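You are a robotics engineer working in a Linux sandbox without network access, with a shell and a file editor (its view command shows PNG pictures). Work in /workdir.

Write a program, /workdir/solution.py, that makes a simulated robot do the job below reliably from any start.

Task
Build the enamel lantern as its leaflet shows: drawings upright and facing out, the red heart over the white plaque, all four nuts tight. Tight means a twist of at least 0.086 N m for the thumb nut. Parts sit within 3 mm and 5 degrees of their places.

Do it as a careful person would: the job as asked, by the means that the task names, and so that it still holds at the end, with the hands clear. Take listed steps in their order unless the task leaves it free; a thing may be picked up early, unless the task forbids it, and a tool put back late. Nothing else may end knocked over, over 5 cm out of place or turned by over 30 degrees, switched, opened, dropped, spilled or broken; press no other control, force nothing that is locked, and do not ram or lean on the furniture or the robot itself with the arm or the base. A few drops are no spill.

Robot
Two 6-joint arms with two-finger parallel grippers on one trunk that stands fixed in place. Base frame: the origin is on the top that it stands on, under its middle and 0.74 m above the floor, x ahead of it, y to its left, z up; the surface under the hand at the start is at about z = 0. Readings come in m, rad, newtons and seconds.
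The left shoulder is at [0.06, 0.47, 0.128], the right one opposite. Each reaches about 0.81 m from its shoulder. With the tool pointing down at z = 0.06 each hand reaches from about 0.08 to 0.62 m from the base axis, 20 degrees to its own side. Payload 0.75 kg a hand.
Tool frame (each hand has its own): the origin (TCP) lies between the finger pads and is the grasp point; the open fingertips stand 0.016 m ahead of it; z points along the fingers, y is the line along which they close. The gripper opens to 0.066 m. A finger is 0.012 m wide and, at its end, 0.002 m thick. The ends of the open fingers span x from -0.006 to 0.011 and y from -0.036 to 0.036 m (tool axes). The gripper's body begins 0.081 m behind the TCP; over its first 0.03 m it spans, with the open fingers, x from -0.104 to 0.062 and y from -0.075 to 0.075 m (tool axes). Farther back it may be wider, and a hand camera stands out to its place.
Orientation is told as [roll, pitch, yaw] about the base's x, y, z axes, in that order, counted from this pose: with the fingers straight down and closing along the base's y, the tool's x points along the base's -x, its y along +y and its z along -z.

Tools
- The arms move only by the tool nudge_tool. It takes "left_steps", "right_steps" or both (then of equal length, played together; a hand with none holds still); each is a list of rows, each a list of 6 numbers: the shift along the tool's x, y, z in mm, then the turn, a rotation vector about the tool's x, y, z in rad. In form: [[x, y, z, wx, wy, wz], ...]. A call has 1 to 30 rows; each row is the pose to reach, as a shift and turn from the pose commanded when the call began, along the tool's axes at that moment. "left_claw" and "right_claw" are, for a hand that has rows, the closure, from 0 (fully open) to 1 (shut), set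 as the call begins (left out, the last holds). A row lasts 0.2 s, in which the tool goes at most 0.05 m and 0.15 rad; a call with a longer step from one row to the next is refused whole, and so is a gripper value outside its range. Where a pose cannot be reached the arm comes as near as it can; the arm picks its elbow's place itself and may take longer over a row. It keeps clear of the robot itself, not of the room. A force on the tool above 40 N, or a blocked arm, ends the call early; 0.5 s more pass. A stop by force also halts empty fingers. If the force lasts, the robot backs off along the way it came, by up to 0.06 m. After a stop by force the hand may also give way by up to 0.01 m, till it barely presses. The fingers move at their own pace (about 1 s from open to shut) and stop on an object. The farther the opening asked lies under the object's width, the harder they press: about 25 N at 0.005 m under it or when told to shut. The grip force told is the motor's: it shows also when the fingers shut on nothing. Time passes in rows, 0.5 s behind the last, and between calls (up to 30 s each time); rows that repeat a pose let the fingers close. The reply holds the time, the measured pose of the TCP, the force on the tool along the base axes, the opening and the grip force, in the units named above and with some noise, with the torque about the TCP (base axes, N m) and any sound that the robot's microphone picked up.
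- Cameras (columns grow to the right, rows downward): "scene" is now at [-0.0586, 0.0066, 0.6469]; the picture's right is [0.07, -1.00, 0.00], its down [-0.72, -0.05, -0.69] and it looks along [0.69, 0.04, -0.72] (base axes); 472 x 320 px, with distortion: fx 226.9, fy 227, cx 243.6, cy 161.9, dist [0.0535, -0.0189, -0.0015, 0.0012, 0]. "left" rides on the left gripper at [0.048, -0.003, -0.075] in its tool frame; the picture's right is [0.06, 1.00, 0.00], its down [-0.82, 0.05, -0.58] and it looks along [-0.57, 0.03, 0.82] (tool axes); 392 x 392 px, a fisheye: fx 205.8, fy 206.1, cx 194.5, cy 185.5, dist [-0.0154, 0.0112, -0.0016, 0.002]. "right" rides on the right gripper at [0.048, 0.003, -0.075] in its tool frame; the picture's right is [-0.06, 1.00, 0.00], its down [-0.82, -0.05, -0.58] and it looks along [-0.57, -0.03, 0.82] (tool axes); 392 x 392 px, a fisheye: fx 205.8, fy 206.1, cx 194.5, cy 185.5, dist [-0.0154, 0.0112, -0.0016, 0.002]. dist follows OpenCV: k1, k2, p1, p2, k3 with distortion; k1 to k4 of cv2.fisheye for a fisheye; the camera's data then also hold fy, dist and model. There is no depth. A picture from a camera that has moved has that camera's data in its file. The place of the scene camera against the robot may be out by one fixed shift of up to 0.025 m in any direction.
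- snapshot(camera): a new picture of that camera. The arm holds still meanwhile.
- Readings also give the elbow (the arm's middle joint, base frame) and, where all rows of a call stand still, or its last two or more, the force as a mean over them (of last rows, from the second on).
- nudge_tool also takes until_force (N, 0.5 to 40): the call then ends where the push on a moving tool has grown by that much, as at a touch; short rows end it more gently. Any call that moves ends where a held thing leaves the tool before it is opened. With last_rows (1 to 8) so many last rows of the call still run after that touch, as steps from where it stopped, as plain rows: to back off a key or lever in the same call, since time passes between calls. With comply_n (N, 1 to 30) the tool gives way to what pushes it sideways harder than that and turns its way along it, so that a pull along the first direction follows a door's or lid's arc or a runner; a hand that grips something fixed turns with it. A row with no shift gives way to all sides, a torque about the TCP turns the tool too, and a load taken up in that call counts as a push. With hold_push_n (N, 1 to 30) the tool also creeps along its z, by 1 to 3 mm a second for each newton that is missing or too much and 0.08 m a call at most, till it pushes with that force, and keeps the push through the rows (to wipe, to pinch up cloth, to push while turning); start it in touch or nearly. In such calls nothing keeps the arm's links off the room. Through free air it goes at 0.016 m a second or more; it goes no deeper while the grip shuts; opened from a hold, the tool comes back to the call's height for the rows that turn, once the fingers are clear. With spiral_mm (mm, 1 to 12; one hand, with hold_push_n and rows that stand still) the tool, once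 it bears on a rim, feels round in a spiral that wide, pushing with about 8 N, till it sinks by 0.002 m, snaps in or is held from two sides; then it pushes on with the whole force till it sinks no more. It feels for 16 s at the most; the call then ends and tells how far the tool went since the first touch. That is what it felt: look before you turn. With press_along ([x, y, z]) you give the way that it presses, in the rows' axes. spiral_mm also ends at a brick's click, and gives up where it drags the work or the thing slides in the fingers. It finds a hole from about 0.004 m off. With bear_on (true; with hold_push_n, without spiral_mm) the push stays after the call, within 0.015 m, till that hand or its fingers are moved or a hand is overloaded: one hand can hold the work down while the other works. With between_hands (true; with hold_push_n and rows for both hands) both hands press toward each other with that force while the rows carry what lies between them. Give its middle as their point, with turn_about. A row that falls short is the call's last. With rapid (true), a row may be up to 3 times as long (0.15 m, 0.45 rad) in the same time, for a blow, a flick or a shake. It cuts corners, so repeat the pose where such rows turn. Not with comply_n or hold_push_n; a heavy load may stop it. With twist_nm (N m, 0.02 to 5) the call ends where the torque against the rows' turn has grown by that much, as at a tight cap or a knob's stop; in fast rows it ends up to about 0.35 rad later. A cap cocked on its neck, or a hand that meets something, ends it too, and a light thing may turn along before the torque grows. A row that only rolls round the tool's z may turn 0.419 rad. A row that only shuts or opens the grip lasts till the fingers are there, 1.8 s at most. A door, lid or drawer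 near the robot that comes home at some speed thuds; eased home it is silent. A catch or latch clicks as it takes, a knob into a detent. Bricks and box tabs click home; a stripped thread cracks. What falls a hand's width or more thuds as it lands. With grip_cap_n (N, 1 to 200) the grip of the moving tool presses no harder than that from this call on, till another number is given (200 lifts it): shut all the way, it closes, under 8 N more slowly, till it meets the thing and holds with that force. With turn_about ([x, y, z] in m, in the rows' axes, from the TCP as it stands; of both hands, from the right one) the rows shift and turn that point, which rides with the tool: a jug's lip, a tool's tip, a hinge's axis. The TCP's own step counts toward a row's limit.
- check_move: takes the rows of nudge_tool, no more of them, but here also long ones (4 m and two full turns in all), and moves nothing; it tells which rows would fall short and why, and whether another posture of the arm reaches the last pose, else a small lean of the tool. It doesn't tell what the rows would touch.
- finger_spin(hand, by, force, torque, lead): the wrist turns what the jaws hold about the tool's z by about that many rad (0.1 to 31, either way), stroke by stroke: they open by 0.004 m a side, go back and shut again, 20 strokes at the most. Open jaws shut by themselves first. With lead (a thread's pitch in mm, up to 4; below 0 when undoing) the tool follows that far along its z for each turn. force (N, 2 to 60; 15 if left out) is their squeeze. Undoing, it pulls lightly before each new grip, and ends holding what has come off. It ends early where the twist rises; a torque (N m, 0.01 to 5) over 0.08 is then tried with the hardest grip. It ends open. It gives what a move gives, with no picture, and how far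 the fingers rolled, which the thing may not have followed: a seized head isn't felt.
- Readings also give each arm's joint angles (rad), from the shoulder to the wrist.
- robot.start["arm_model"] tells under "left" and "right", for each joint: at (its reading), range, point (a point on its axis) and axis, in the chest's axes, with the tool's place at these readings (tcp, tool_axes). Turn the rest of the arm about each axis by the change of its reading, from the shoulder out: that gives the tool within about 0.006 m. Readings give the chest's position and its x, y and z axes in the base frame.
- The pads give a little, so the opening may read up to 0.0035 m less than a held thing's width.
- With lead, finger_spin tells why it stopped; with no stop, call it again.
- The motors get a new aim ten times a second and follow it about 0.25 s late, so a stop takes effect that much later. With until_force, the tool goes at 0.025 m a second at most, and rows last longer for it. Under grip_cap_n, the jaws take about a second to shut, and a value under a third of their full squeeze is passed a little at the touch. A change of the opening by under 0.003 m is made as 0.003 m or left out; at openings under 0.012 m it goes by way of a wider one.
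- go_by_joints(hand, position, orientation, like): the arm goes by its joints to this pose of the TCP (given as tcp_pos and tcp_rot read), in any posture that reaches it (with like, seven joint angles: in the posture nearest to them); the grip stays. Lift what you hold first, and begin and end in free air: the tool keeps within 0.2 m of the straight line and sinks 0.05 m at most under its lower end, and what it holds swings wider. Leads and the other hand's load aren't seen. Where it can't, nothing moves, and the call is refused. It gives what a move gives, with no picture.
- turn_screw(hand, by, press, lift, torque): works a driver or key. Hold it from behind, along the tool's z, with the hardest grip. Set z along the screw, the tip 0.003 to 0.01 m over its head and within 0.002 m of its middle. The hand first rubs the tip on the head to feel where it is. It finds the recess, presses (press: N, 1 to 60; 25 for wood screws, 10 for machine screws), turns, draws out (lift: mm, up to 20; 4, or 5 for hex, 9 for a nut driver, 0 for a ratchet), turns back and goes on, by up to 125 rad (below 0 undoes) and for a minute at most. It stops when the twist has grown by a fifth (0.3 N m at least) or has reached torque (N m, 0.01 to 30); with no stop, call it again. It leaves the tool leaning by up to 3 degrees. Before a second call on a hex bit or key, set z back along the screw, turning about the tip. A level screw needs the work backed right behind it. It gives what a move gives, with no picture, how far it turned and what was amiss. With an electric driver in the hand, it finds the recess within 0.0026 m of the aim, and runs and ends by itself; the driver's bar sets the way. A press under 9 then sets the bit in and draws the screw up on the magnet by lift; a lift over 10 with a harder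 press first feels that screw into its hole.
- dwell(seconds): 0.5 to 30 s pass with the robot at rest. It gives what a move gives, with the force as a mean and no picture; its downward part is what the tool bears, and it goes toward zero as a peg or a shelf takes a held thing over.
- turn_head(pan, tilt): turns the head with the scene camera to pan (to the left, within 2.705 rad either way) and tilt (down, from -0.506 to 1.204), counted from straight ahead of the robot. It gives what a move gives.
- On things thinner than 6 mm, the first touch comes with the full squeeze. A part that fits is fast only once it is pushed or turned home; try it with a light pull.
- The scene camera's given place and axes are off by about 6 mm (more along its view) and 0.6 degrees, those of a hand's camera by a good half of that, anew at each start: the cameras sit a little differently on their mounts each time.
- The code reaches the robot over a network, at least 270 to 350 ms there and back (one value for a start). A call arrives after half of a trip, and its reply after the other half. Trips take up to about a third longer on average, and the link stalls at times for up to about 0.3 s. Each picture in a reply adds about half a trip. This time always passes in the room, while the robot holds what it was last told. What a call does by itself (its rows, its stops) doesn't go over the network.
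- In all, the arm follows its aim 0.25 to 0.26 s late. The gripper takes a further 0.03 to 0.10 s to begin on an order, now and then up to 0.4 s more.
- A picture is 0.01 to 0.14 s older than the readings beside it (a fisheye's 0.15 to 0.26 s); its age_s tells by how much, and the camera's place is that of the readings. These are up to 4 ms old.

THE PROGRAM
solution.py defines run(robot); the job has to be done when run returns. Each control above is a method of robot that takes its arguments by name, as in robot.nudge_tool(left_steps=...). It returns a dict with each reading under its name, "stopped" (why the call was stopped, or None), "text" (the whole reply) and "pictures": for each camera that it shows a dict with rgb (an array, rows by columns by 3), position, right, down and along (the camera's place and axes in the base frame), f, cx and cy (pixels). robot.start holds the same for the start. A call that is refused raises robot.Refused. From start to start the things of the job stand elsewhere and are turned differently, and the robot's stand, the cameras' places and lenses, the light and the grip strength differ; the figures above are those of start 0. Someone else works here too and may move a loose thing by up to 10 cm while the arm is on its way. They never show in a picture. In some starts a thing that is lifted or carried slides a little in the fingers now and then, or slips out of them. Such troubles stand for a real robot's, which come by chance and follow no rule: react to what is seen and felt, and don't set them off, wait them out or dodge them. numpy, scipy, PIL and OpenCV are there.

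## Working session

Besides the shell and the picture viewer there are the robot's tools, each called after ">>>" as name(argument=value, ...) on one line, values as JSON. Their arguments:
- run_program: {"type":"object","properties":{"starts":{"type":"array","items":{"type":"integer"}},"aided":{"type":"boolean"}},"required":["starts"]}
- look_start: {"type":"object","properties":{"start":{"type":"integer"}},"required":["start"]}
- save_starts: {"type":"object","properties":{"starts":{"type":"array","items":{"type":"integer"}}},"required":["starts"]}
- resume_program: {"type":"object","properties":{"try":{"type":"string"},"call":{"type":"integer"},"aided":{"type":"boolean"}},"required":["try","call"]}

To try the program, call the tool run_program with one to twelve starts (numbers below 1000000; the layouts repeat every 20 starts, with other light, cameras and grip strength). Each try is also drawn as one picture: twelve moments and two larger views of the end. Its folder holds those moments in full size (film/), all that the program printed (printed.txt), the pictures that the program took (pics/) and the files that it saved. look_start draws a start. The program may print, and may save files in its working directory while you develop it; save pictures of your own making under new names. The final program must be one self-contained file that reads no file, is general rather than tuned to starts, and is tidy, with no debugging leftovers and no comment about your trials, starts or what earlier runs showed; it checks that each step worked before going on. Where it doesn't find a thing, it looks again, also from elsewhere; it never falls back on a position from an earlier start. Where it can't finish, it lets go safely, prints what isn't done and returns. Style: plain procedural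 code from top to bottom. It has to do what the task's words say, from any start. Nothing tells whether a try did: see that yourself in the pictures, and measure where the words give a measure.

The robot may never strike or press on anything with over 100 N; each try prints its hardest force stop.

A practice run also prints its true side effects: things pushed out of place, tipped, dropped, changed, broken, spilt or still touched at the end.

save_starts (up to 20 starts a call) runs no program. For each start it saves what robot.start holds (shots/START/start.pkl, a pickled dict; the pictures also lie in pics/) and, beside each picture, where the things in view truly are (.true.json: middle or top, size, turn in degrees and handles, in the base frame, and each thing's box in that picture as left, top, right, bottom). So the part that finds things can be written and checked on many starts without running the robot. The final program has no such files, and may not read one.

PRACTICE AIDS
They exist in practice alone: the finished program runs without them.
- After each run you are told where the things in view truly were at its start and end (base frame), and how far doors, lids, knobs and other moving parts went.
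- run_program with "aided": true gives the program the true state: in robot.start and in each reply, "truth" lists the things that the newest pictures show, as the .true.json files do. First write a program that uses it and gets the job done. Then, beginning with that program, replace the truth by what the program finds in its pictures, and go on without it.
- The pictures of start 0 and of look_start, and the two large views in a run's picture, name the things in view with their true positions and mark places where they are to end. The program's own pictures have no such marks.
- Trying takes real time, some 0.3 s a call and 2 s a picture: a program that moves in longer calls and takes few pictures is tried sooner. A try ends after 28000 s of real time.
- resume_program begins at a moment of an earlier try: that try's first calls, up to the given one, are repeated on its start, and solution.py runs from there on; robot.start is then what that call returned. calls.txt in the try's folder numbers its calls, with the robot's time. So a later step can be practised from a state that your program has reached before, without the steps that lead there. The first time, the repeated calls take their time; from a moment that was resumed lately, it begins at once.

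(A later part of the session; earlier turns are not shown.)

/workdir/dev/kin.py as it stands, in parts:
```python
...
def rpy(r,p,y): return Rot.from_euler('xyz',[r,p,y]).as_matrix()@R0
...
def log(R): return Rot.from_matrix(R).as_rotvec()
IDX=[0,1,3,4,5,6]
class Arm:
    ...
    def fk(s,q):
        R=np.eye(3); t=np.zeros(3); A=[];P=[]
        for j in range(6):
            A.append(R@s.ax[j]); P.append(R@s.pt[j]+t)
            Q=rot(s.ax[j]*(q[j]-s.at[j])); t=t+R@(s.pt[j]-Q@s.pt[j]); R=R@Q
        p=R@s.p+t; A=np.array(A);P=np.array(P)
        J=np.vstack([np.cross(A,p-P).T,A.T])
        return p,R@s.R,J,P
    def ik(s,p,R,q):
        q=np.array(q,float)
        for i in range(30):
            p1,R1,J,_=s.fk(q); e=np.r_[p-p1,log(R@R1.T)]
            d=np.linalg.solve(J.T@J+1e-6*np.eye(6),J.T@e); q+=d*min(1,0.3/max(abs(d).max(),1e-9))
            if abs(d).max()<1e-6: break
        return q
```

```bash
cd /workdir; cat > dev/fric1.py <<'E'
import sys; sys.path.insert(0,'/workdir/dev')
from kin import *; import pickle
np.set_printoptions(precision=1,suppress=True,linewidth=200,formatter={'float':lambda x:'%7.1f'%x})
s=int(sys.argv[1]); st=pickle.load(open(f'shots/{s}/start.pkl','rb'))
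L=pickle.load(open(f'runs/005_start{s}/log.pkl','rb'))
for h in sys.argv[2:]:
    a=Arm(st,h); q0=None
    for l in L:
        if l[0]!='go' or l[1]!=h: continue
        r=l[3]; qj=np.array(r[h+'_joint angles'])[IDX]
        qc=a.ik(*l[2],qj); q=qj
        if q0 is not None: print('%6.1f'%r['time_s'],'dcmd',(qc-qc0)*1000,'dq',(q-q0)*1000,'err',(qc-q)*1000,'R' if any('reach' in k for k in r) else '')
        q0=q;qc0=qc
E
python3 dev/fric1.py 1 right; python3 -c "
import pickle
L=pickle.load(open('runs/005_start1/log.pkl','rb')); print(L[3][3] if L[3][0]=='go' else L[4][3]); st=pickle.load(open('shots/1/start.pkl','rb')); print(st['arm_model']['right'])"
```

```text
  91.9 dcmd [  280.3   912.4 -1021.3     0.2   108.8   280.3] dq [  274.0   902.0 -1003.0    -3.0   115.0   269.0] err [    5.1    16.3   -18.0     0.6     1.8     7.2] 
  93.8 dcmd [   -0.0   -19.6   217.5    -0.0  -197.9    -0.1] dq [    0.0     0.0   192.0     0.0  -194.0     2.0] err [    5.1    -3.3     7.5     0.6    -2.1     5.1] 
  96.8 dcmd [   -1.9   190.0  -351.4     0.1   160.8   798.2] dq [    0.0   182.0  -344.0     3.0   164.0   795.0] err [    3.2     4.6     0.2    -2.3    -5.3     8.3] 
  99.7 dcmd [    1.9  -191.2   336.8    -0.4  -146.1   771.8] dq [    0.0  -168.0   326.0    -3.0  -146.0   770.0] err [    5.0   -18.5    10.9     0.3    -5.4    10.1] 
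 105.2 dcmd [    0.2     1.0    -1.7    -0.3     2.2 -2369.8] dq [    2.0   -10.0    12.0    -2.0    -2.0 -2351.0] err [    3.2    -7.6    -2.7     2.0    -1.2    -8.7] 
 108.1 dcmd [    0.2    -0.2     0.3    -0.6    -0.2  -769.8] dq [    0.0     0.0     0.0     0.0     2.0  -771.0] err [    3.4    -7.8    -2.4     1.4    -3.5    -7.5] 
 111.6 dcmd [    0.1    -0.6     1.0    -0.4    -1.1 -1029.9] dq [    0.0    -2.0     7.0     0.0   -13.0 -1027.0] err [    3.5    -6.3    -8.5     1.1     8.4   -10.5] 
 117.6 dcmd [   -0.4     1.0    15.0     1.5   -15.5  2599.6] dq [    0.0    -2.0     9.0     2.0   -15.0  2584.0] err [    3.1    -3.3    -2.5     0.6     7.9     5.1] 
 119.9 dcmd [  220.4  -189.4   360.3  -395.9  -287.0   321.1] dq [  223.0  -181.0   354.0  -396.0  -280.0   324.0] err [    0.5   -11.8     3.8     0.7     0.9     2.2] 
 122.4 dcmd [ -301.3   -19.2    17.2   627.8  -155.2  -478.6] dq [ -298.0   -35.0    25.0   628.0  -157.0  -473.0] err [   -2.8     4.0    -4.0     0.5     2.7    -3.4] 
 125.1 dcmd [  145.1   585.6 -1023.9  -424.1  1013.9   147.0] dq [  138.0   586.0 -1030.0  -422.0  1020.0   143.0] err [    4.3     3.5     2.2    -1.6    -3.4     0.6] 
 127.2 dcmd [  -64.3  -376.9   646.4   192.2  -571.8    10.4] dq [  -56.0  -358.0   642.0   187.0  -571.0    25.0] err [   -3.9   -15.3     6.5     3.6    -4.1   -13.9] 
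 128.7 dcmd [   -1.7     2.3    -3.9    -0.0     1.6    -1.7] dq [    0.0    -2.0     2.0     0.0    -5.0    -9.0] err [   -5.6   -11.0     0.6     3.6     2.5    -6.6] 
 129.7 dcmd [   -1.7     2.3    -4.0    -0.0     1.6    -1.7] dq [    0.0     0.0     2.0     0.0     0.0    -2.0] err [   -7.3    -8.7    -5.4     3.6     4.1    -6.3] 
 130.8 dcmd [   -1.7     2.4    -4.0    -0.0     1.6    -1.7] dq [   -2.0     0.0     0.0     0.0     0.0    -1.0] err [   -6.9    -6.3    -9.4     3.6     5.8    -6.9] 
 131.8 dcmd [   -1.7     2.4    -4.0    -0.0     1.7    -1.7] dq [   -1.0     0.0     0.0     0.0     3.0    -2.0] err [   -7.6    -4.0   -13.4     3.6     4.4    -6.6] 
 132.8 dcmd [   -3.3     4.8    -8.1    -0.0     3.4    -3.3] dq [   -4.0     0.0    -7.0     0.0     4.0    -4.0] err [   -6.9     0.8   -14.5     3.6     3.8    -5.9] 
 133.8 dcmd [   -3.3     4.8    -8.3    -0.0     3.4    -3.3] dq [   -3.0     0.0    -5.0     0.0     1.0    -1.0] err [   -7.2     5.7   -17.8     3.6     6.2    -8.1] 
 135.3 dcmd [    3.3    -4.8     8.3     0.0    -3.4     3.3] dq [    0.0     0.0    -2.0     0.0     0.0     0.0] err [   -3.9     0.8    -7.5     3.6     2.8    -4.9] 
 136.3 dcmd [    3.3    -4.8     8.1     0.0    -3.4     3.3] dq [    0.0     0.0     0.0     0.0     0.0     0.0] err [   -0.6    -4.0     0.6     3.6    -0.6    -1.6] 
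 137.5 dcmd [    3.3    -4.7     8.0     0.0    -3.3     3.3] dq [    0.0     0.0     5.0     0.0    -5.0     0.0] err [    2.7    -8.7     3.6     3.6     1.1     1.7] 
 138.5 dcmd [    3.3    -4.7     7.9     0.0    -3.2     3.3] dq [    1.0    -1.0     9.0     0.0    -5.0     0.0] err [    5.1   -12.3     2.5     3.6     2.9     5.1] 
 139.5 dcmd [    6.7    -9.2    15.5     0.0    -6.3     6.7] dq [    7.0    -7.0    12.0     0.0    -4.0     5.0] err [    4.8   -14.5     6.0     3.6     0.6     6.8] 
 141.0 dcmd [   -6.7     9.2   -15.5    -0.0     6.3    -6.7] dq [    0.0    -2.0     4.0     0.0     2.0     2.0] err [   -1.9    -3.3   -13.5     3.6     4.9    -1.9] 
 142.1 dcmd [    0.0    -0.2    -6.3     0.0     6.5     0.0] dq [    0.0     0.0    -6.0     0.0     5.0     0.0] err [   -1.9    -3.5   -13.8     3.6     6.4    -1.9] 
 143.1 dcmd [    0.0    -0.1    -6.4     0.0     6.6     0.0] dq [    0.0     0.0    -1.0     0.0     6.0     0.0] err [   -1.9    -3.7   -19.2     3.6     7.0    -1.9] 
 144.1 dcmd [    0.0    -0.1    -6.5     0.0     6.6     0.0] dq [    0.0     0.0   -11.0     0.0     8.0     0.0] err [   -1.9    -3.8   -14.8     3.6     5.6    -1.9] 
 145.1 dcmd [    0.0     0.0   -13.4     0.0    13.3     0.0] dq [    0.0    -2.0    -7.0     0.0     9.0     0.0] err [   -1.9    -1.7   -21.1     3.6    10.0    -1.9] 
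 146.6 dcmd [   -0.0    -0.0     6.7    -0.0    -6.7    -0.0] dq [    0.0     0.0    -2.0     0.0     0.0     0.0] err [   -1.9    -1.8   -12.4     3.6     3.3    -1.9] 
 147.7 dcmd [   -0.0     0.0     6.6    -0.0    -6.7    -0.0] dq [    0.0     0.0     0.0     0.0    -7.0     0.0] err [   -1.9    -1.8    -5.8     3.6     3.6    -1.9] 
 148.7 dcmd [   -0.0     0.1     6.5    -0.0    -6.6    -0.0] dq [    0.0     0.0     0.0     0.0    -5.0     0.0] err [   -1.9    -1.7     0.8     3.6     2.0    -1.9] 
 149.7 dcmd [   -0.0     0.3    12.8    -0.0   -13.1    -0.0] dq [    0.0     0.0    13.0     0.0   -14.0     0.0] err [   -1.9    -1.3     0.5     3.6     2.9    -1.9] 
 150.7 dcmd [    3.1    11.2   -19.0     0.0     7.8     3.1] dq [    0.0     0.0     0.0     0.0     5.0     0.0] err [    1.2     9.8   -18.4     3.6     5.7     1.2] 
 151.8 dcmd [    3.1    11.4   -19.4     0.0     8.0     3.1] dq [    0.0     9.0   -21.0     0.0     9.0     0.0] err [    4.3    12.2   -16.8     3.6     4.7     4.3] 
 152.8 dcmd [    3.1    11.6   -19.9     0.0     8.3     3.1] dq [    4.0    10.0   -23.0     0.0     9.0     3.0] err [    3.3    13.8   -13.8     3.6     4.0     4.4] 
 154.3 dcmd [   -3.1   -11.6    19.9    -0.0    -8.3    -3.1] dq [    0.0     2.0     4.0     0.0    -6.0     0.0] err [    0.3     0.2     2.2     3.6     1.7     1.3] 
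 155.3 dcmd [   -3.1   -11.4    19.4    -0.0    -8.0    -3.1] dq [    0.0     0.0    21.0     0.0    -8.0     0.0] err [   -2.8   -11.2     0.6     3.6     1.7    -1.8] 
 156.4 dcmd [   -3.1   -11.2    19.0    -0.0    -7.8    -3.1] dq [    0.0    -9.0    17.0     0.0    -7.0     0.0] err [   -5.9   -13.3     2.5     3.6     0.9    -4.9] 
 157.4 dcmd [   -3.2   -11.0    18.5    -0.0    -7.6    -3.2] dq [   -2.0   -12.0    21.0     0.0   -11.0    -2.0] err [   -7.1   -12.3     0.1     3.6     4.3    -6.1] 
 159.2 dcmd [    3.2    30.6  -236.0     0.0   205.5     3.3] dq [    0.0     4.0  -217.0     0.0   201.0     0.0] err [   -3.9    14.3   -19.0     3.6     8.8    -2.8] 
 161.4 dcmd [ -280.3  -912.4  1021.3    -0.2  -108.8  -280.3] dq [ -279.0  -906.0  1006.0     6.0  -110.0  -277.0] err [   -5.2     7.9    -3.6    -2.6    10.1    -6.1] 
 163.2 dcmd [    0.0    -0.0     0.0    -0.0    -0.0     0.0] dq [    0.0    -4.0     3.0     0.0     0.0    -2.0] err [   -5.2    11.9    -6.6    -2.6    10.1    -4.1] 
 165.7 dcmd [    0.0     0.0    -0.0    -0.0     0.0     0.0] dq [   -4.0     0.0     2.0     0.0     2.0    -2.0] err [   -1.2    11.9    -8.6    -2.6     8.1    -2.1] 
 168.2 dcmd [    0.0    -0.0     0.0    -0.0    -0.0     0.0] dq [    0.0     0.0     0.0     0.0     1.0     0.0] err [   -1.2    11.9    -8.6    -2.6     7.1    -2.1] 
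 170.7 dcmd [   -0.0    -0.0     0.0     0.0    -0.0    -0.0] dq [    0.0    -1.0     0.0     2.0     4.0     0.0] err [   -1.2    12.9    -8.6    -4.6     3.1    -2.1] 
 173.7 dcmd [    0.0     0.0    -0.0    -0.0     0.0     0.0] dq [    0.0     0.0     2.0     2.0    -5.0     0.0] err [   -1.2    12.9   -10.6    -6.6     8.1    -2.1] 
 176.8 dcmd [    0.0    -0.0     0.0    -0.0    -0.0     0.0] dq [   -1.0     0.0     0.0     0.0     3.0    -1.0] err [   -0.2    12.9   -10.6    -6.6     5.1    -1.1] 
{'stopped': None, 'text': "time_s: 7.2\nleft_tcp_pos: [0.3417, 0.01, 0.133]\nleft_tcp_rot: [0.03, 0.007, -0.007]\nleft_wrist_force: [7.3, -10.7, 1.8]\nleft_ft_torque: [0.07, 0.04, -0.08]\nleft_opening: 0.0659\nleft_grasp_force: 0.0\nleft_joint angles: [1.025, 0.738, 0.0, 0.756, -0.009, 1.677, 1.016]\nleft_elbow: [0.1882, 0.26, 0.3098]\nright_tcp_pos: [0.2492, -0.2994, 0.2506]\nright_tcp_rot: [0.011, -0.005, 0.0]\nright_wrist_force: [2.3, 1.8, 1.2]\nright_ft_torque: [-0.01, -0.08, -0.1]\nright_opening: 0.0659\nright_grasp_force: 0.0\nright_joint angles: [0.731, -0.349, 0.0, 1.854, 0.003, 1.627, 0.731]\nright_elbow: [0.0249, -0.5009, 0.43]\nleft joints allow a turn about the tool's z of: [4.014, -1.92]\nchest position: [0.0002, 0.0001, 0.1278]\nchest axes: [[1.0, 0.0, 0.0], [0.0, 1.0, 0.0], [0.0, 0.0, 1.0]]\nhead pan, tilt: [0.112, 1.03]", 'time_s': 7.2, 'left_tcp_pos': [0.3417, 0.01, 0.133], 'left_tcp_rot': [0.03, 0.007, -0.007], 'left_wrist_force': [7.3, -10.7, 1.8], 'left_ft_torque': [0.07, 0.04, -0.08], 'left_opening': 0.0659, 'left_grasp_force': 0.0, 'left_joint angles': [1.025, 0.738, 0.0, 0.756, -0.009, 1.677, 1.016], 'left_elbow': [0.1882, 0.26, 0.3098], 'right_tcp_pos': [0.2492, -0.2994, 0.2506], 'right_tcp_rot': [0.011, -0.005, 0.0], 'right_wrist_force': [2.3, 1.8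, 1.2], 'right_ft_torque': [-0.01, -0.08, -0.1], 'right_opening': 0.0659, 'right_grasp_force': 0.0, 'right_joint angles': [0.731, -0.349, 0.0, 1.854, 0.003, 1.627, 0.731], 'right_elbow': [0.0249, -0.5009, 0.43], "left joints allow a turn about the tool's z of": [4.014, -1.92], 'chest position': [0.0002, 0.0001, 0.1278], 'chest axes': [[1.0, 0.0, 0.0], [0.0, 1.0, 0.0], [0.0, 0.0, 1.0]], 'head pan, tilt': [0.112, 1.03], 'truth': [{'name': 'lantern base', 'centre': [0.33, -0.04, 0.057], 'size': [0.116, 0.116, 0.102], 'yaw': -90.0, 'tilt': 0, 'foot_top_z': [0.006, 0.109]}, {'name': 'candle cup', 'centre': [0.367, 0.073, 0.011], 'size': [0.043, 0.043, 0.01], 'yaw': -74.0, 'tilt': 0, 'foot_top_z': [0.006, 0.016]}, {'name': 'tea light', 'centre': [0.355, 0.165, 0.015], 'size': [0.038, 0.038, 0.018], 'yaw': 90.0, 'tilt': 0, 'foot_top_z': [0.006, 0.024]}, {'name': 'grooved post', 'centre': [0.44, 0.075, 0.058], 'size': [0.018, 0.018, 0.075], 'yaw': -90.0, 'tilt': 0, 'foot_top_z': [0.02, 0.095]}, {'name': 'grooved post', 'centre': [0.44, 0.135, 0.058], 'size': [0.018, 0.018, 0.075], 'yaw': -90.0, 'tilt': 0, 'foot_top_z': [0.02, 0.095]}, {'name': 'grooved post', 'centre': [0.44, 0.195, 0.058], 'size': [0.018, 0.018, 0.075], 'yaw': -90.0, 'tilt': 0, 'foot_top_z': [0.02, 0.095]}, {'name': 'grooved post', 'centre': [0.44, 0.255, 0.058], 'size': [0.018, 0.018, 0.075], 'yaw': -90.0, 'tilt': 0, 'foot_top_z': [0.02, 0.095]}, {'name': 'red heart panel', 'centre': [0.449, -0.28, 0.045], 'size': [0.07, 0.002, 0.069], 'yaw': -90.0, 'tilt': 3, 'foot_top_z': [0.01, 0.079]}, {'name': 'yellow star panel', 'centre': [0.383, -0.18, 0.045], 'size': [0.07, 0.002, 0.069], 'yaw': -90.0, 'tilt': 3, 'foot_top_z': [0.01, 0.079]}, {'name': 'green leaf panel', 'centre': [0.383, -0.28, 0.045], 'size': [0.07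, 0.002, 0.069], 'yaw': -90.0, 'tilt': 3, 'foot_top_z': [0.01, 0.079]}, {'name': 'blue flower panel', 'centre': [0.449, -0.18, 0.045], 'size': [0.07, 0.002, 0.069], 'yaw': -90.0, 'tilt': 3, 'foot_top_z': [0.01, 0.079]}, {'name': 'top frame', 'centre': [0.28, -0.225, 0.019], 'size': [0.11, 0.11, 0.008], 'yaw': -90.0, 'tilt': 0, 'foot_top_z': [0.015, 0.023]}, {'name': 'copper dome', 'centre': [0.248, 0.353, 0.018], 'size': [0.066, 0.066, 0.036], 'yaw': -99.0, 'tilt': 0, 'foot_top_z': [0.0, 0.036]}, {'name': 'thumb nut', 'centre': [0.265, 0.075, 0.014], 'size': [0.02, 0.02, 0.016], 'yaw': 90.0, 'tilt': 0, 'foot_top_z': [0.006, 0.023]}, {'name': 'thumb nut', 'centre': [0.265, 0.135, 0.014], 'size': [0.02, 0.02, 0.016], 'yaw': 90.0, 'tilt': 0, 'foot_top_z': [0.006, 0.023]}, {'name': 'thumb nut', 'centre': [0.265, 0.195, 0.014], 'size': [0.02, 0.02, 0.016], 'yaw': 90.0, 'tilt': 0, 'foot_top_z': [0.006, 0.023]}], 'pictures': {}}
{'at': [0.98122, 0.72885, 0.0, 0.4859, 0.00105, 1.9525, 0.9697], 'range': [[-3.05433, 3.05433], [-1.81514, 1.22173], [0.0, 0.0], [0.03491, 3.10669], [-3.05433, 3.05433], [-1.8326, 2.19911], [-3.05433, 3.05433]], 'point': [[0.06, -0.47, -0.048], [0.06, -0.47, 0.0], [0.06, -0.47, 0.0], [0.1958, -0.267, 0.1842], [0.3, -0.1112, 0.2539], [0.3522, -0.0333, 0.2888], [0.3506, -0.0355, 0.1841]], 'axis': [[0.0, 0.0, 1.0], [-0.8311, 0.5561, 0.0], [0.0, 0.0, 0.0], [-0.8311, 0.5561, 0.0], [0.5212, 0.779, 0.3487], [-0.8314, 0.5557, 0.001], [-0.0151, -0.0207, -0.9997]], 'slides': [False, False, False, False, False, False, False], 'tcp': [0.3492, -0.0375, 0.0891], 'tool_axes': [[-0.9998, -0.0108, 0.0145], [-0.0111, 0.9997, -0.0205], [-0.0143, -0.0207, -0.9997]]}
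```

```bash
cd /workdir; cat > dev/fric2.py <<'E'
import sys; sys.path.insert(0,'/workdir/dev')
from kin import *; import pickle
np.set_printoptions(precision=1,suppress=True,linewidth=200,formatter={'float':lambda x:'%7.1f'%x})
s=1; st=pickle.load(open(f'shots/{s}/start.pkl','rb'))
L=pickle.load(open(f'runs/005_start{s}/log.pkl','rb'))
h='right';a=Arm(st,h)
for l in L[:60]:
    if l[0]!='go': continue
    r=l[3]; q=np.array(r[h+'_joint angles'])[IDX]; p,R,_,_=a.fk(q)
    print(l[1],r['time_s'],q*1000,np.array(r[h+'_tcp_pos'])*1000,np.array(r[h+'_tcp_rot'])*1000,(p-r[h+'_tcp_pos'])*1000,np.array(r[h+'_wrist_force']))
Q=np.array([l[3][h+'_joint angles'] for l in L if l[0]=='go' for h in('left','right')])[:,IDX]
u=2*np.pi/4096
print(abs(np.exp(2j*np.pi*Q/u).mean(0))*100)
E
python3 dev/fric2.py;  python3 dev/fric1.py 4 left | tail -45
```

```text
right 2.3 [  731.0  -347.0  1848.0     3.0  1627.0   733.0] [  250.1  -298.3   251.3] [   12.0    -9.0    -2.0] [    0.1    -0.5     0.3] [    2.5     3.8     2.8]
left 5.2 [  731.0  -349.0  1854.0     3.0  1627.0   731.0] [  249.3  -299.2   250.7] [   11.0    -7.0     0.0] [   -0.1    -0.4    -0.4] [    1.8     3.1     1.9]
left 7.2 [  731.0  -349.0  1854.0     3.0  1627.0   731.0] [  249.2  -299.4   250.6] [   11.0    -5.0     0.0] [   -0.0    -0.2    -0.3] [    2.3     1.8     1.2]
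left 10.1 [  730.0  -351.0  1855.0     5.0  1627.0   731.0] [  249.0  -299.6   250.4] [   11.0    -5.0    -2.0] [   -0.2    -0.2     0.1] [    2.1     3.4     0.6]
left 13.0 [  730.0  -351.0  1855.0     5.0  1627.0   731.0] [  248.9  -299.8   250.3] [   11.0    -5.0    -2.0] [   -0.1    -0.0     0.2] [    1.9     2.2     1.5]
left 18.5 [  730.0  -351.0  1857.0     5.0  1627.0   730.0] [  248.7  -300.1   250.2] [   11.0    -5.0    -2.0] [   -0.2     0.0    -0.3] [    2.3     1.8     1.7]
left 21.4 [  730.0  -353.0  1857.0     5.0  1627.0   730.0] [  248.6  -300.3   250.2] [   11.0    -3.0    -2.0] [   -0.3     0.1     0.2] [    1.2     1.2     1.1]
left 24.7 [  730.0  -353.0  1857.0     5.0  1627.0   730.0] [  248.7  -300.5   250.2] [   11.0    -3.0    -2.0] [   -0.4     0.3     0.2] [    0.5     1.5     0.8]
left 30.6 [  728.0  -353.0  1859.0     5.0  1627.0   730.0] [  248.6  -300.7   250.2] [   11.0    -3.0    -2.0] [   -0.2    -0.1    -0.4] [    0.7     1.4     0.4]
left 33.0 [  728.0  -353.0  1859.0     5.0  1627.0   730.0] [  248.6  -300.7   250.2] [   11.0    -3.0    -2.0] [   -0.2    -0.1    -0.4] [    1.1     0.8     0.6]
left 35.1 [  728.0  -354.0  1859.0     5.0  1627.0   730.0] [  248.5  -300.8   250.3] [   11.0    -3.0    -2.0] [   -0.2    -0.1    -0.2] [    1.3     0.6     0.7]
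left 37.8 [  728.0  -354.0  1859.0     5.0  1627.0   730.0] [  248.5  -300.8   250.3] [   11.0    -3.0    -2.0] [   -0.2    -0.1    -0.2] [    0.8     1.1     0.0]
left 39.9 [  728.0  -354.0  1859.0     5.0  1627.0   730.0] [  248.5  -300.9   250.3] [   11.0    -3.0    -2.0] [   -0.2    -0.0    -0.2] [    0.8     0.7     0.6]
left 41.4 [  728.0  -354.0  1859.0     5.0  1627.0   728.0] [  248.5  -300.9   250.3] [   11.0    -3.0    -2.0] [   -0.2    -0.0    -0.2] [    0.2     0.2     0.3]
left 42.5 [  728.0  -354.0  1859.0     5.0  1627.0   728.0] [  248.5  -300.9   250.3] [   11.0    -3.0    -2.0] [   -0.2    -0.0    -0.2] [    0.7     0.8     0.5]
left 43.5 [  728.0  -354.0  1859.0     5.0  1627.0   728.0] [  248.5  -301.0   250.3] [   11.0    -3.0    -2.0] [   -0.2     0.1    -0.2] [    1.5     0.3     0.8]
left 44.5 [  728.0  -354.0  1859.0     5.0  1627.0   728.0] [  248.5  -301.0   250.3] [   11.0    -3.0    -2.0] [   -0.2     0.1    -0.2] [    0.5     0.9     0.0]
left 45.5 [  728.0  -354.0  1859.0     5.0  1627.0   728.0] [  248.4  -301.0   250.4] [   11.0    -3.0    -2.0] [   -0.1     0.1    -0.3] [    0.9     0.4     0.8]
left 46.5 [  728.0  -354.0  1859.0     5.0  1627.0   728.0] [  248.4  -301.0   250.4] [   11.0    -3.0    -2.0] [   -0.1     0.1    -0.3] [    0.8     1.0     0.0]
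left 48.1 [  728.0  -354.0  1859.0     5.0  1627.0   728.0] [  248.4  -301.0   250.4] [   11.0    -3.0    -2.0] [   -0.1     0.1    -0.3] [    1.1     0.5    -0.9]
left 49.1 [  728.0  -354.0  1859.0     5.0  1627.0   728.0] [  248.4  -301.0   250.4] [   11.0    -3.0    -2.0] [   -0.1     0.1    -0.3] [    0.6     0.4     0.2]
left 50.1 [  728.0  -354.0  1859.0     5.0  1628.0   728.0] [  248.3  -300.9   250.1] [   11.0    -3.0    -2.0] [   -0.2    -0.1    -0.0] [    1.0     1.0     0.4]
left 51.2 [  728.0  -354.0  1859.0     5.0  1628.0   728.0] [  248.3  -300.9   250.1] [   11.0    -3.0    -2.0] [   -0.2    -0.1    -0.0] [    0.3     0.7     0.4]
left 52.3 [  728.0  -354.0  1859.0     5.0  1628.0   728.0] [  248.3  -300.9   250.1] [   11.0    -3.0    -2.0] [   -0.2    -0.1    -0.0] [   -0.4     0.8     0.2]
left 53.8 [  728.0  -354.0  1859.0     5.0  1628.0   728.0] [  248.3  -300.9   250.1] [   11.0    -3.0    -2.0] [   -0.2    -0.1    -0.0] [    0.2     0.7    -0.2]
left 54.8 [  728.0  -354.0  1859.0     5.0  1628.0   728.0] [  248.3  -300.9   250.1] [   11.0    -3.0    -2.0] [   -0.2    -0.1    -0.0] [    1.2     0.0     0.0]
left 55.8 [  728.0  -354.0  1859.0     5.0  1628.0   728.0] [  248.3  -300.9   250.2] [   11.0    -5.0    -2.0] [   -0.2    -0.1    -0.1] [    0.7     1.0    -0.1]
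left 56.8 [  728.0  -354.0  1859.0     5.0  1628.0   728.0] [  248.3  -300.9   250.2] [   11.0    -5.0    -2.0] [   -0.2    -0.1    -0.1] [   -0.5     1.1     0.0]
left 57.9 [  728.0  -354.0  1859.0     5.0  1628.0   728.0] [  248.3  -300.9   250.2] [   11.0    -5.0    -2.0] [   -0.2    -0.1    -0.1] [    0.2     0.5     0.3]
left 59.4 [  728.0  -356.0  1859.0     5.0  1628.0   728.0] [  248.3  -301.0   250.2] [   11.0    -5.0    -2.0] [   -0.3    -0.2     0.4] [   -0.8     0.5     0.1]
left 60.4 [  728.0  -356.0  1859.0     5.0  1628.0   728.0] [  248.3  -301.0   250.2] [   11.0    -5.0    -2.0] [   -0.3    -0.2     0.4] [    1.3     0.6     0.9]
left 61.4 [  728.0  -356.0  1859.0     5.0  1628.0   728.0] [  248.3  -301.0   250.2] [   11.0    -5.0    -2.0] [   -0.3    -0.2     0.4] [    0.3     0.4     0.6]
left 62.5 [  728.0  -356.0  1859.0     5.0  1628.0   728.0] [  248.3  -301.0   250.2] [   11.0    -5.0    -2.0] [   -0.3    -0.2     0.4] [    0.6     0.0     0.6]
left 63.5 [  728.0  -356.0  1859.0     5.0  1628.0   728.0] [  248.3  -301.0   250.2] [   11.0    -5.0    -2.0] [   -0.3    -0.2     0.4] [    0.7    -0.1     0.2]
left 64.5 [  728.0  -356.0  1859.0     5.0  1628.0   728.0] [  248.3  -301.0   250.2] [   11.0    -5.0    -2.0] [   -0.3    -0.2     0.4] [   -0.1    -0.3    -0.5]
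left 65.5 [  728.0  -356.0  1859.0     5.0  1628.0   728.0] [  248.3  -301.0   250.2] [   11.0    -5.0    -2.0] [   -0.3    -0.2     0.4] [   -0.7     0.2    -0.1]
left 67.0 [  728.0  -356.0  1859.0     5.0  1628.0   728.0] [  248.3  -301.0   250.3] [   11.0    -5.0    -2.0] [   -0.3    -0.2     0.3] [    0.1     0.6     0.0]
left 68.1 [  728.0  -356.0  1859.0     5.0  1628.0   728.0] [  248.3  -301.0   250.3] [   11.0    -5.0    -2.0] [   -0.3    -0.2     0.3] [    1.0     0.5     0.1]
left 69.1 [  728.0  -356.0  1859.0     5.0  1628.0   728.0] [  248.2  -301.0   250.3] [   11.0    -5.0     0.0] [   -0.2    -0.2     0.3] [    0.4    -0.1     0.2]
left 70.1 [  728.0  -356.0  1859.0     5.0  1628.0   728.0] [  248.2  -301.0   250.3] [   11.0    -5.0     0.0] [   -0.2    -0.2     0.3] [   -0.1     0.6     0.3]
left 71.8 [  728.0  -356.0  1859.0     5.0  1628.0   728.0] [  248.2  -301.1   250.3] [   11.0    -5.0     0.0] [   -0.2    -0.1     0.3] [    0.6     0.8     0.1]
left 74.4 [  728.0  -356.0  1859.0     5.0  1628.0   728.0] [  248.2  -301.1   250.3] [   11.0    -5.0     0.0] [   -0.2    -0.1     0.3] [   -0.3     0.4    -0.2]
left 76.3 [  726.0  -356.0  1859.0     5.0  1628.0   728.0] [  248.2  -301.1   250.3] [   12.0    -5.0     0.0] [    0.1    -0.5     0.3] [    1.1     0.2    -0.1]
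[   40.6    19.0     8.0    32.8    26.8    36.5]
   9.6 dcmd [  -55.2  -110.0   176.9    -0.0   -67.5   744.7] dq [  -47.0  -121.0   188.0    -2.0   -73.0   744.0] err [   -9.3   -31.6    19.3     9.6   -10.5     2.9] 
  12.4 dcmd [   55.2   112.0  -197.4    -0.5    84.9   825.2] dq [   41.0    89.0  -183.0     0.0    80.0   823.0] err [    4.9    -8.5     4.9     9.1    -5.5     5.2] 
  17.9 dcmd [    0.1     0.9    -1.6     0.1     2.1 -2369.9] dq [    0.0     4.0   -11.0     2.0     9.0 -2357.0] err [    5.0   -11.7    14.4     7.3   -12.4    -7.7] 
  20.8 dcmd [    0.1    -0.2     0.3    -0.6    -0.1  -770.0] dq [    2.0     0.0    -1.0     0.0     3.0  -768.0] err [    3.2   -11.8    15.7     6.7   -15.5    -9.6] 
  24.1 dcmd [    0.0    -0.5     0.9    -0.5    -0.9 -1030.0] dq [    0.0     3.0    -2.0    -5.0    -5.0 -1028.0] err [    3.2   -15.3    18.6    11.2   -11.5   -11.7] 
  30.0 dcmd [   -0.3    -2.3    20.9     1.5   -18.5  2599.9] dq [    0.0     0.0    17.0     0.0   -12.0  2584.0] err [    2.9   -17.6    22.4    12.7   -18.0     4.2] 
  32.2 dcmd [  219.7  -123.8   269.8  -399.7  -181.1   251.3] dq [  222.0  -117.0   292.0  -393.0  -203.0   250.0] err [    0.6   -24.4     0.2     5.9     3.9     5.5] 
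  34.3 dcmd [ -183.7   425.6  -766.2   293.8   709.6  -256.4] dq [ -114.0   381.0  -766.0   173.0   575.0  -232.0] err [  -69.1    20.1     0.0   126.8   138.5   -18.9] R
  37.0 dcmd [  -81.8  -581.6  1012.3   245.0 -1088.8   -84.6] dq [  -78.0  -651.0  1223.0   242.0 -1224.0   -52.0] err [  -72.9    89.5  -210.7   129.8   273.7   -51.5] 
  39.1 dcmd [   45.8   279.9  -515.9  -139.1   560.3    89.7] dq [   36.0   192.0  -394.0  -129.0   529.0    89.0] err [  -63.1   177.4  -332.6   119.7   305.0   -50.8] 
  40.6 dcmd [   -1.8     1.9    -3.3    -0.0     1.5    -1.8] dq [    0.0     0.0    -2.0    -1.0     0.0     0.0] err [  -64.8   179.2  -333.9   120.7   306.5   -52.5] 
  41.6 dcmd [   -1.8     1.9    -3.4    -0.0     1.5    -1.8] dq [    0.0     3.0    -5.0     0.0     3.0     0.0] err [  -66.6   178.1  -332.3   120.7   305.0   -54.3] 
  42.6 dcmd [   -1.8     1.9    -3.4    -0.0     1.5    -1.8] dq [    0.0     0.0     0.0     0.0     0.0     0.0] err [  -68.4   180.0  -335.7   120.7   306.5   -56.1] 
  43.6 dcmd [   -1.8     1.9    -3.5    -0.0     1.5    -1.8] dq [    0.0     0.0    -2.0     0.0     0.0     0.0] err [  -70.1   181.9  -337.2   120.7   308.1   -57.8] 
  44.7 dcmd [   -3.5     3.9    -7.0    -0.0     3.1    -3.5] dq [    0.0     4.0    -7.0     0.0     2.0    -4.0] err [  -73.6   181.8  -337.2   120.7   309.2   -57.3] 
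  45.7 dcmd [   -3.5     4.0    -7.2    -0.0     3.2    -3.5] dq [   -5.0     0.0    -3.0     0.0     2.0    -3.0] err [  -72.1   185.8  -341.4   120.6   310.4   -57.8] 
  47.2 dcmd [    3.5    -4.0     7.2     0.0    -3.2     3.5] dq [    0.0     2.0    -2.0     1.0     0.0     0.0] err [  -68.6   179.8  -332.2   119.7   307.2   -54.3] 
  48.2 dcmd [    3.5    -3.9     7.0     0.0    -3.1     3.5] dq [    0.0     0.0     0.0     0.0    -2.0     0.0] err [  -65.1   175.9  -325.2   119.7   306.1   -50.8] 
  49.2 dcmd [    3.5    -3.8     6.9     0.0    -3.1     3.5] dq [    0.0     0.0     0.0     0.0     0.0     0.0] err [  -61.6   172.1  -318.3   119.7   303.0   -47.3] 
  50.2 dcmd [    3.5    -3.7     6.7     0.0    -3.0     3.5] dq [    5.0     0.0     2.0     0.0     0.0     5.0] err [  -63.1   168.4  -313.6   119.7   300.0   -48.8] 
  51.2 dcmd [    7.1    -7.3    13.0     0.0    -5.8     7.1] dq [   11.0     0.0    12.0    -1.0    -7.0     9.0] err [  -67.0   161.1  -312.6   120.7   301.2   -50.7] 
  52.7 dcmd [   -7.1     7.3   -13.0    -0.0     5.8    -7.1] dq [    0.0     0.0     0.0     0.0     4.0     0.0] err [  -74.1   168.4  -325.6   120.7   303.0   -57.8] 
  53.7 dcmd [   -0.0     1.0    -8.6     0.0     7.5     0.0] dq [    0.0     0.0    -2.0     0.0     5.0     0.0] err [  -74.1   169.4  -332.2   120.7   305.5   -57.8] 
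  54.8 dcmd [   -0.0     1.1    -8.8     0.0     7.6     0.0] dq [    0.0     0.0    -5.0     0.0     5.0     0.0] err [  -74.1   170.6  -335.9   120.7   308.1   -57.8] 
  55.8 dcmd [   -0.0     1.3    -9.0     0.0     7.7     0.0] dq [    0.0     0.0    -2.0     0.0     5.0     0.0] err [  -74.1   171.8  -342.9   120.7   310.9   -57.8] 
  56.8 dcmd [   -0.0     2.9   -18.6     0.0    15.7     0.0] dq [   -2.0     0.0    -7.0     0.0    11.0     0.0] err [  -72.1   174.7  -354.5   120.7   315.6   -57.8] 
  58.3 dcmd [    0.0    -1.5     9.4    -0.0    -7.9    -0.0] dq [    0.0     0.0    -2.0     0.0     0.0     0.0] err [  -72.1   173.2  -343.1   120.7   307.7   -57.8] 
  59.3 dcmd [    0.0    -1.4     9.2    -0.0    -7.8    -0.0] dq [    0.0     0.0     0.0     0.0    -9.0    -2.0] err [  -72.1   171.8  -333.9   120.7   308.9   -55.8] 
  60.3 dcmd [    0.0    -1.3     9.0    -0.0    -7.7    -0.0] dq [    0.0     0.0     0.0     0.0    -3.0     0.0] err [  -72.1   170.6  -324.9   120.7   304.1   -55.8] 
  61.3 dcmd [    0.0    -2.2    17.3    -0.0   -15.1    -0.0] dq [    0.0     0.0     6.0     0.0   -11.0     0.0] err [  -72.1   168.4  -313.6   120.7   300.0   -55.8] 
  62.3 dcmd [   -1.8   -16.3    29.2    -0.0   -12.9    -1.8] dq [    0.0    -2.0    24.0     0.0   -12.0     2.0] err [  -73.8   154.1  -308.4   120.7   299.1   -59.6] 
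  63.3 dcmd [   -1.8   -15.7    27.9    -0.0   -12.2    -1.8] dq [    0.0    -4.0    12.0     0.0    -4.0    -2.0] err [  -75.6   142.4  -292.5   120.6   290.8   -59.4] 
  64.4 dcmd [   -1.8   -15.1    26.8    -0.0   -11.6    -1.8] dq [   -2.0   -10.0    19.0     0.0    -8.0     0.0] err [  -75.5   137.3  -284.7   120.6   287.2   -61.2] 
  65.8 dcmd [    1.8    15.1   -26.8     0.0    11.6     1.8] dq [    0.0     0.0     0.0     0.0     3.0     0.0] err [  -73.6   152.4  -311.5   120.6   295.8   -59.4] 
  66.8 dcmd [    1.8    15.7   -27.9     0.0    12.2     1.8] dq [    0.0     0.0   -15.0     0.0     7.0     0.0] err [  -71.8   168.1  -324.4   120.7   301.1   -57.6] 
  67.9 dcmd [    1.8    16.3   -29.2     0.0    12.9     1.8] dq [    0.0     5.0   -23.0     0.0    11.0     0.0] err [  -70.1   179.4  -330.6   120.7   303.0   -55.8] 
  68.9 dcmd [    1.8    17.0   -30.7     0.0    13.7     1.8] dq [    0.0    11.0   -19.0     0.0     7.0     0.0] err [  -68.3   185.4  -342.3   120.7   309.7   -54.0] 
  70.6 dcmd [   -1.8    84.0  -344.7     0.1   260.7    -1.5] dq [    9.0   -18.0  -108.0     0.0   150.0    -2.0] err [  -79.1   287.4  -579.0   120.7   420.4   -53.6] 
  73.2 dcmd [ -519.2 -1141.7  1437.5    -0.3  -295.4  -519.4] dq [ -564.0 -1056.0  1159.0   110.0  -180.0  -564.0] err [  -34.2   201.7  -300.5    10.4   305.0    -9.0] 
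  75.0 dcmd [    0.0    -0.0     0.0    -0.0    -0.0     0.0] dq [   -1.0    -2.0     3.0     1.0     0.0    -3.0] err [  -33.2   203.7  -303.5     9.4   305.0    -6.0] 
  77.5 dcmd [    0.0     0.0    -0.0    -0.0    -0.0     0.0] dq [   -4.0     0.0     0.0     4.0     2.0    -5.0] err [  -29.2   203.7  -303.5     5.4   303.0    -1.0] 
  80.0 dcmd [   -0.0    -0.0     0.0     0.0    -0.0    -0.0] dq [    0.0     0.0     2.0    -2.0     1.0     0.0] err [  -29.2   203.7  -305.5     7.4   302.0    -1.0] 
  82.4 dcmd [   -0.0     0.0    -0.0     0.0     0.0    -0.0] dq [    0.0    -1.0     0.0     0.0    -3.0     1.0] err [  -29.2   204.7  -305.5     7.4   305.0    -2.0] 
  84.9 dcmd [   -0.0    -0.0     0.0     0.0    -0.0    -0.0] dq [    0.0     0.0     0.0    -3.0     2.0     0.0] err [  -29.2   204.7  -305.5    10.4   303.0    -2.0] 
  88.0 dcmd [    0.0    -0.0     0.0    -0.0    -0.0     0.0] dq [   -2.0     0.0     0.0     3.0     3.0    -1.0] err [  -27.2   204.7  -305.5     7.4   300.0    -1.0] 
```

```bash
cd /workdir; cat > solution.py <<'E'
import sys; sys.path.insert(0,'/workdir/dev')
import numpy as np, pickle
from kin import *
def run(robot):
    st=robot.start; H=('left','right'); arm={h:Arm(st,h) for h in H}
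    cmd={h:(np.array(st[h+'_tcp_pos']),rpy(*st[h+'_tcp_rot'])) for h in H}; L=[]
    def play(tag,paths,**kw):
        rows={h+'_steps':[list(cmd[h][1].T@(p-cmd[h][0])*1000)+list(log(cmd[h][1].T@R)) for p,R in paths[h]] for h in paths}
        r=robot.nudge_tool(**rows,**kw)
        for h in paths: cmd[h]=paths[h][-1]
        L.append((tag,dict(cmd),r))
    P={'left':np.array([0.28,0.11,0.25]),'right':np.array([0.28,-0.11,0.25])}; R=rpy(0,0,0)
    play('go',{h:[(cmd[h][0]+(P[h]-cmd[h][0])*k/8,R) for k in range(1,9)] for h in H})
    P={h:P[h]-[0,0,0.06] for h in H}
    def zs(tag,zs,**kw): play(tag,{h:[(P[h]+[0,0,z/1000],R) for z in zs] for h in H},**kw)
    zs('go',[40,20,0,0])
    for i in range(12): zs('still1',[0])
    for i in range(8): L.append(('dwell',dict(cmd),robot.dwell(seconds=0.5)))
    for i in range(8): zs('still8',[0]*8)
    for i in range(8): zs('up',[15,30]); zs('fast',[15,0])
    for i in range(8): zs('up',[15,30]); zs('slow',np.linspace(27,0,10))
    zs('up',[15,30])
    for z in range(29,-1,-1): zs('step',[z])
    q={h:arm[h].ik(P[h],R,np.array(L[-1][2][h+'_joint angles'])[IDX]) for h in H}
    for i in range(8):
        zs('up',[15,30]); zs('fast',[15,0])
        A=np.array([12,25,25,10,8,12])/1000*np.array([1,1,-1,1,1,1])
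        play('dither',{h:[arm[h].fk(q[h]+A*a)[:2] for a in [1,1,-.8,-.8,.62,.62,-.48,-.48,.35,.35,-.22,-.22,.1,0]] for h in H})
    pickle.dump(L,open('log.pkl','wb'))
E
```

```text
(no output)
```

>>> run_program(starts=[1,4])

```text
start 1: the program ran to its end; ended at 179 s after 117 calls; force stops 0; side effects: none; picture: runs/006_start1/film.png
truly, at the start (base frame, m): lantern base middle [0.33, -0.04, 0.057], turned -90.0 degrees; candle cup middle [0.367, 0.073, 0.011], turned -74.0 degrees; tea light middle [0.355, 0.165, 0.015], turned 90.0 degrees; grooved post middle [0.44, 0.075, 0.058], turned -90.0 degrees; grooved post middle [0.44, 0.135, 0.058], turned -90.0 degrees; grooved post middle [0.44, 0.195, 0.058], turned -90.0 degrees; grooved post middle [0.44, 0.255, 0.058], turned -90.0 degrees; red heart panel middle [0.449, -0.28, 0.045], turned -90.0 degrees; yellow star panel middle [0.383, -0.18, 0.045], turned -90.0 degrees; green leaf panel middle [0.383, -0.28, 0.045], turned -90.0 degrees; blue flower panel middle [0.449, -0.18, 0.045], turned -90.0 degrees; top frame middle [0.28, -0.225, 0.019], turned -90.0 degrees; copper dome middle [0.248, 0.353, 0.018], turned -99.0 degrees; thumb nut middle [0.265, 0.075, 0.014], turned 90.0 degrees; thumb nut middle [0.265, 0.135, 0.014], turned 90.0 degrees; thumb nut middle [0.265, 0.195, 0.014], turned 90.0 degrees
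truly, at the end (base frame, m): lantern base middle [0.33, -0.04, 0.057], turned -90.0 degrees; candle cup middle [0.367, 0.073, 0.011], turned -74.0 degrees; tea light middle [0.355, 0.165, 0.015], turned 90.0 degrees; grooved post middle [0.44, 0.075, 0.058], turned -90.0 degrees; grooved post middle [0.44, 0.135, 0.058], turned -90.0 degrees; grooved post middle [0.44, 0.195, 0.058], turned -90.0 degrees; grooved post middle [0.44, 0.255, 0.058], turned -90.0 degrees; red heart panel middle [0.449, -0.28, 0.045], turned -90.0 degrees; yellow star panel middle [0.383, -0.18, 0.045], turned -90.0 degrees; green leaf panel middle [0.383, -0.28, 0.045], turned -90.0 degrees; blue flower panel middle [0.449, -0.18, 0.045], turned -90.0 degrees; top frame middle [0.28, -0.225, 0.019], turned -90.0 degrees; copper dome middle [0.248, 0.353, 0.018], turned -99.0 degrees; thumb nut middle [0.265, 0.075, 0.014], turned 90.0 degrees; thumb nut middle [0.265, 0.135, 0.014], turned 90.0 degrees; thumb nut middle [0.265, 0.195, 0.014], turned 90.0 degrees

start 4: the program ran to its end; ended at 179 s after 117 calls; force stops 0; side effects: none; picture: runs/006_start4/film.png
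truly, at the start (base frame, m): lantern base middle [0.23, -0.04, 0.057], turned -90.0 degrees; candle cup middle [0.25, 0.065, 0.011], turned 107.0 degrees; tea light middle [0.233, 0.135, 0.015], turned -42.0 degrees; grooved post middle [0.34, 0.075, 0.058], turned -90.0 degrees; grooved post middle [0.34, 0.135, 0.058], turned -90.0 degrees; grooved post middle [0.34, 0.195, 0.058], turned -90.0 degrees; grooved post middle [0.34, 0.255, 0.058], turned -90.0 degrees; red heart panel middle [0.349, -0.28, 0.045], turned -90.0 degrees; yellow star panel middle [0.283, -0.18, 0.045], turned -90.0 degrees; green leaf panel middle [0.283, -0.28, 0.045], turned -90.0 degrees; blue flower panel middle [0.349, -0.18, 0.045], turned -90.0 degrees; top frame middle [0.18, -0.225, 0.019], turned -90.0 degrees; copper dome middle [0.249, 0.323, 0.021], turned 41.0 degrees; thumb nut middle [0.165, 0.075, 0.014], turned 90.0 degrees; thumb nut middle [0.254, 0.22, 0.014], turned 138.0 degrees; thumb nut middle [0.165, 0.195, 0.014], turned 90.0 degrees
truly, at the end (base frame, m): lantern base middle [0.23, -0.04, 0.057], turned -90.0 degrees; candle cup middle [0.25, 0.065, 0.011], turned 107.0 degrees; tea light middle [0.233, 0.135, 0.015], turned -42.0 degrees; grooved post middle [0.34, 0.075, 0.058], turned -90.0 degrees; grooved post middle [0.34, 0.135, 0.058], turned -90.0 degrees; grooved post middle [0.34, 0.195, 0.058], turned -90.0 degrees; grooved post middle [0.34, 0.255, 0.058], turned -90.0 degrees; red heart panel middle [0.349, -0.28, 0.045], turned -90.0 degrees; yellow star panel middle [0.283, -0.18, 0.045], turned -90.0 degrees; green leaf panel middle [0.283, -0.28, 0.045], turned -90.0 degrees; blue flower panel middle [0.349, -0.18, 0.045], turned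 -90.0 degrees; top frame middle [0.18, -0.225, 0.019], turned -90.0 degrees; copper dome middle [0.249, 0.323, 0.021], turned 41.0 degrees; thumb nut middle [0.165, 0.075, 0.014], turned 90.0 degrees; thumb nut middle [0.254, 0.22, 0.014], turned 138.0 degrees; thumb nut middle [0.165, 0.195, 0.014], turned 90.0 degrees
```

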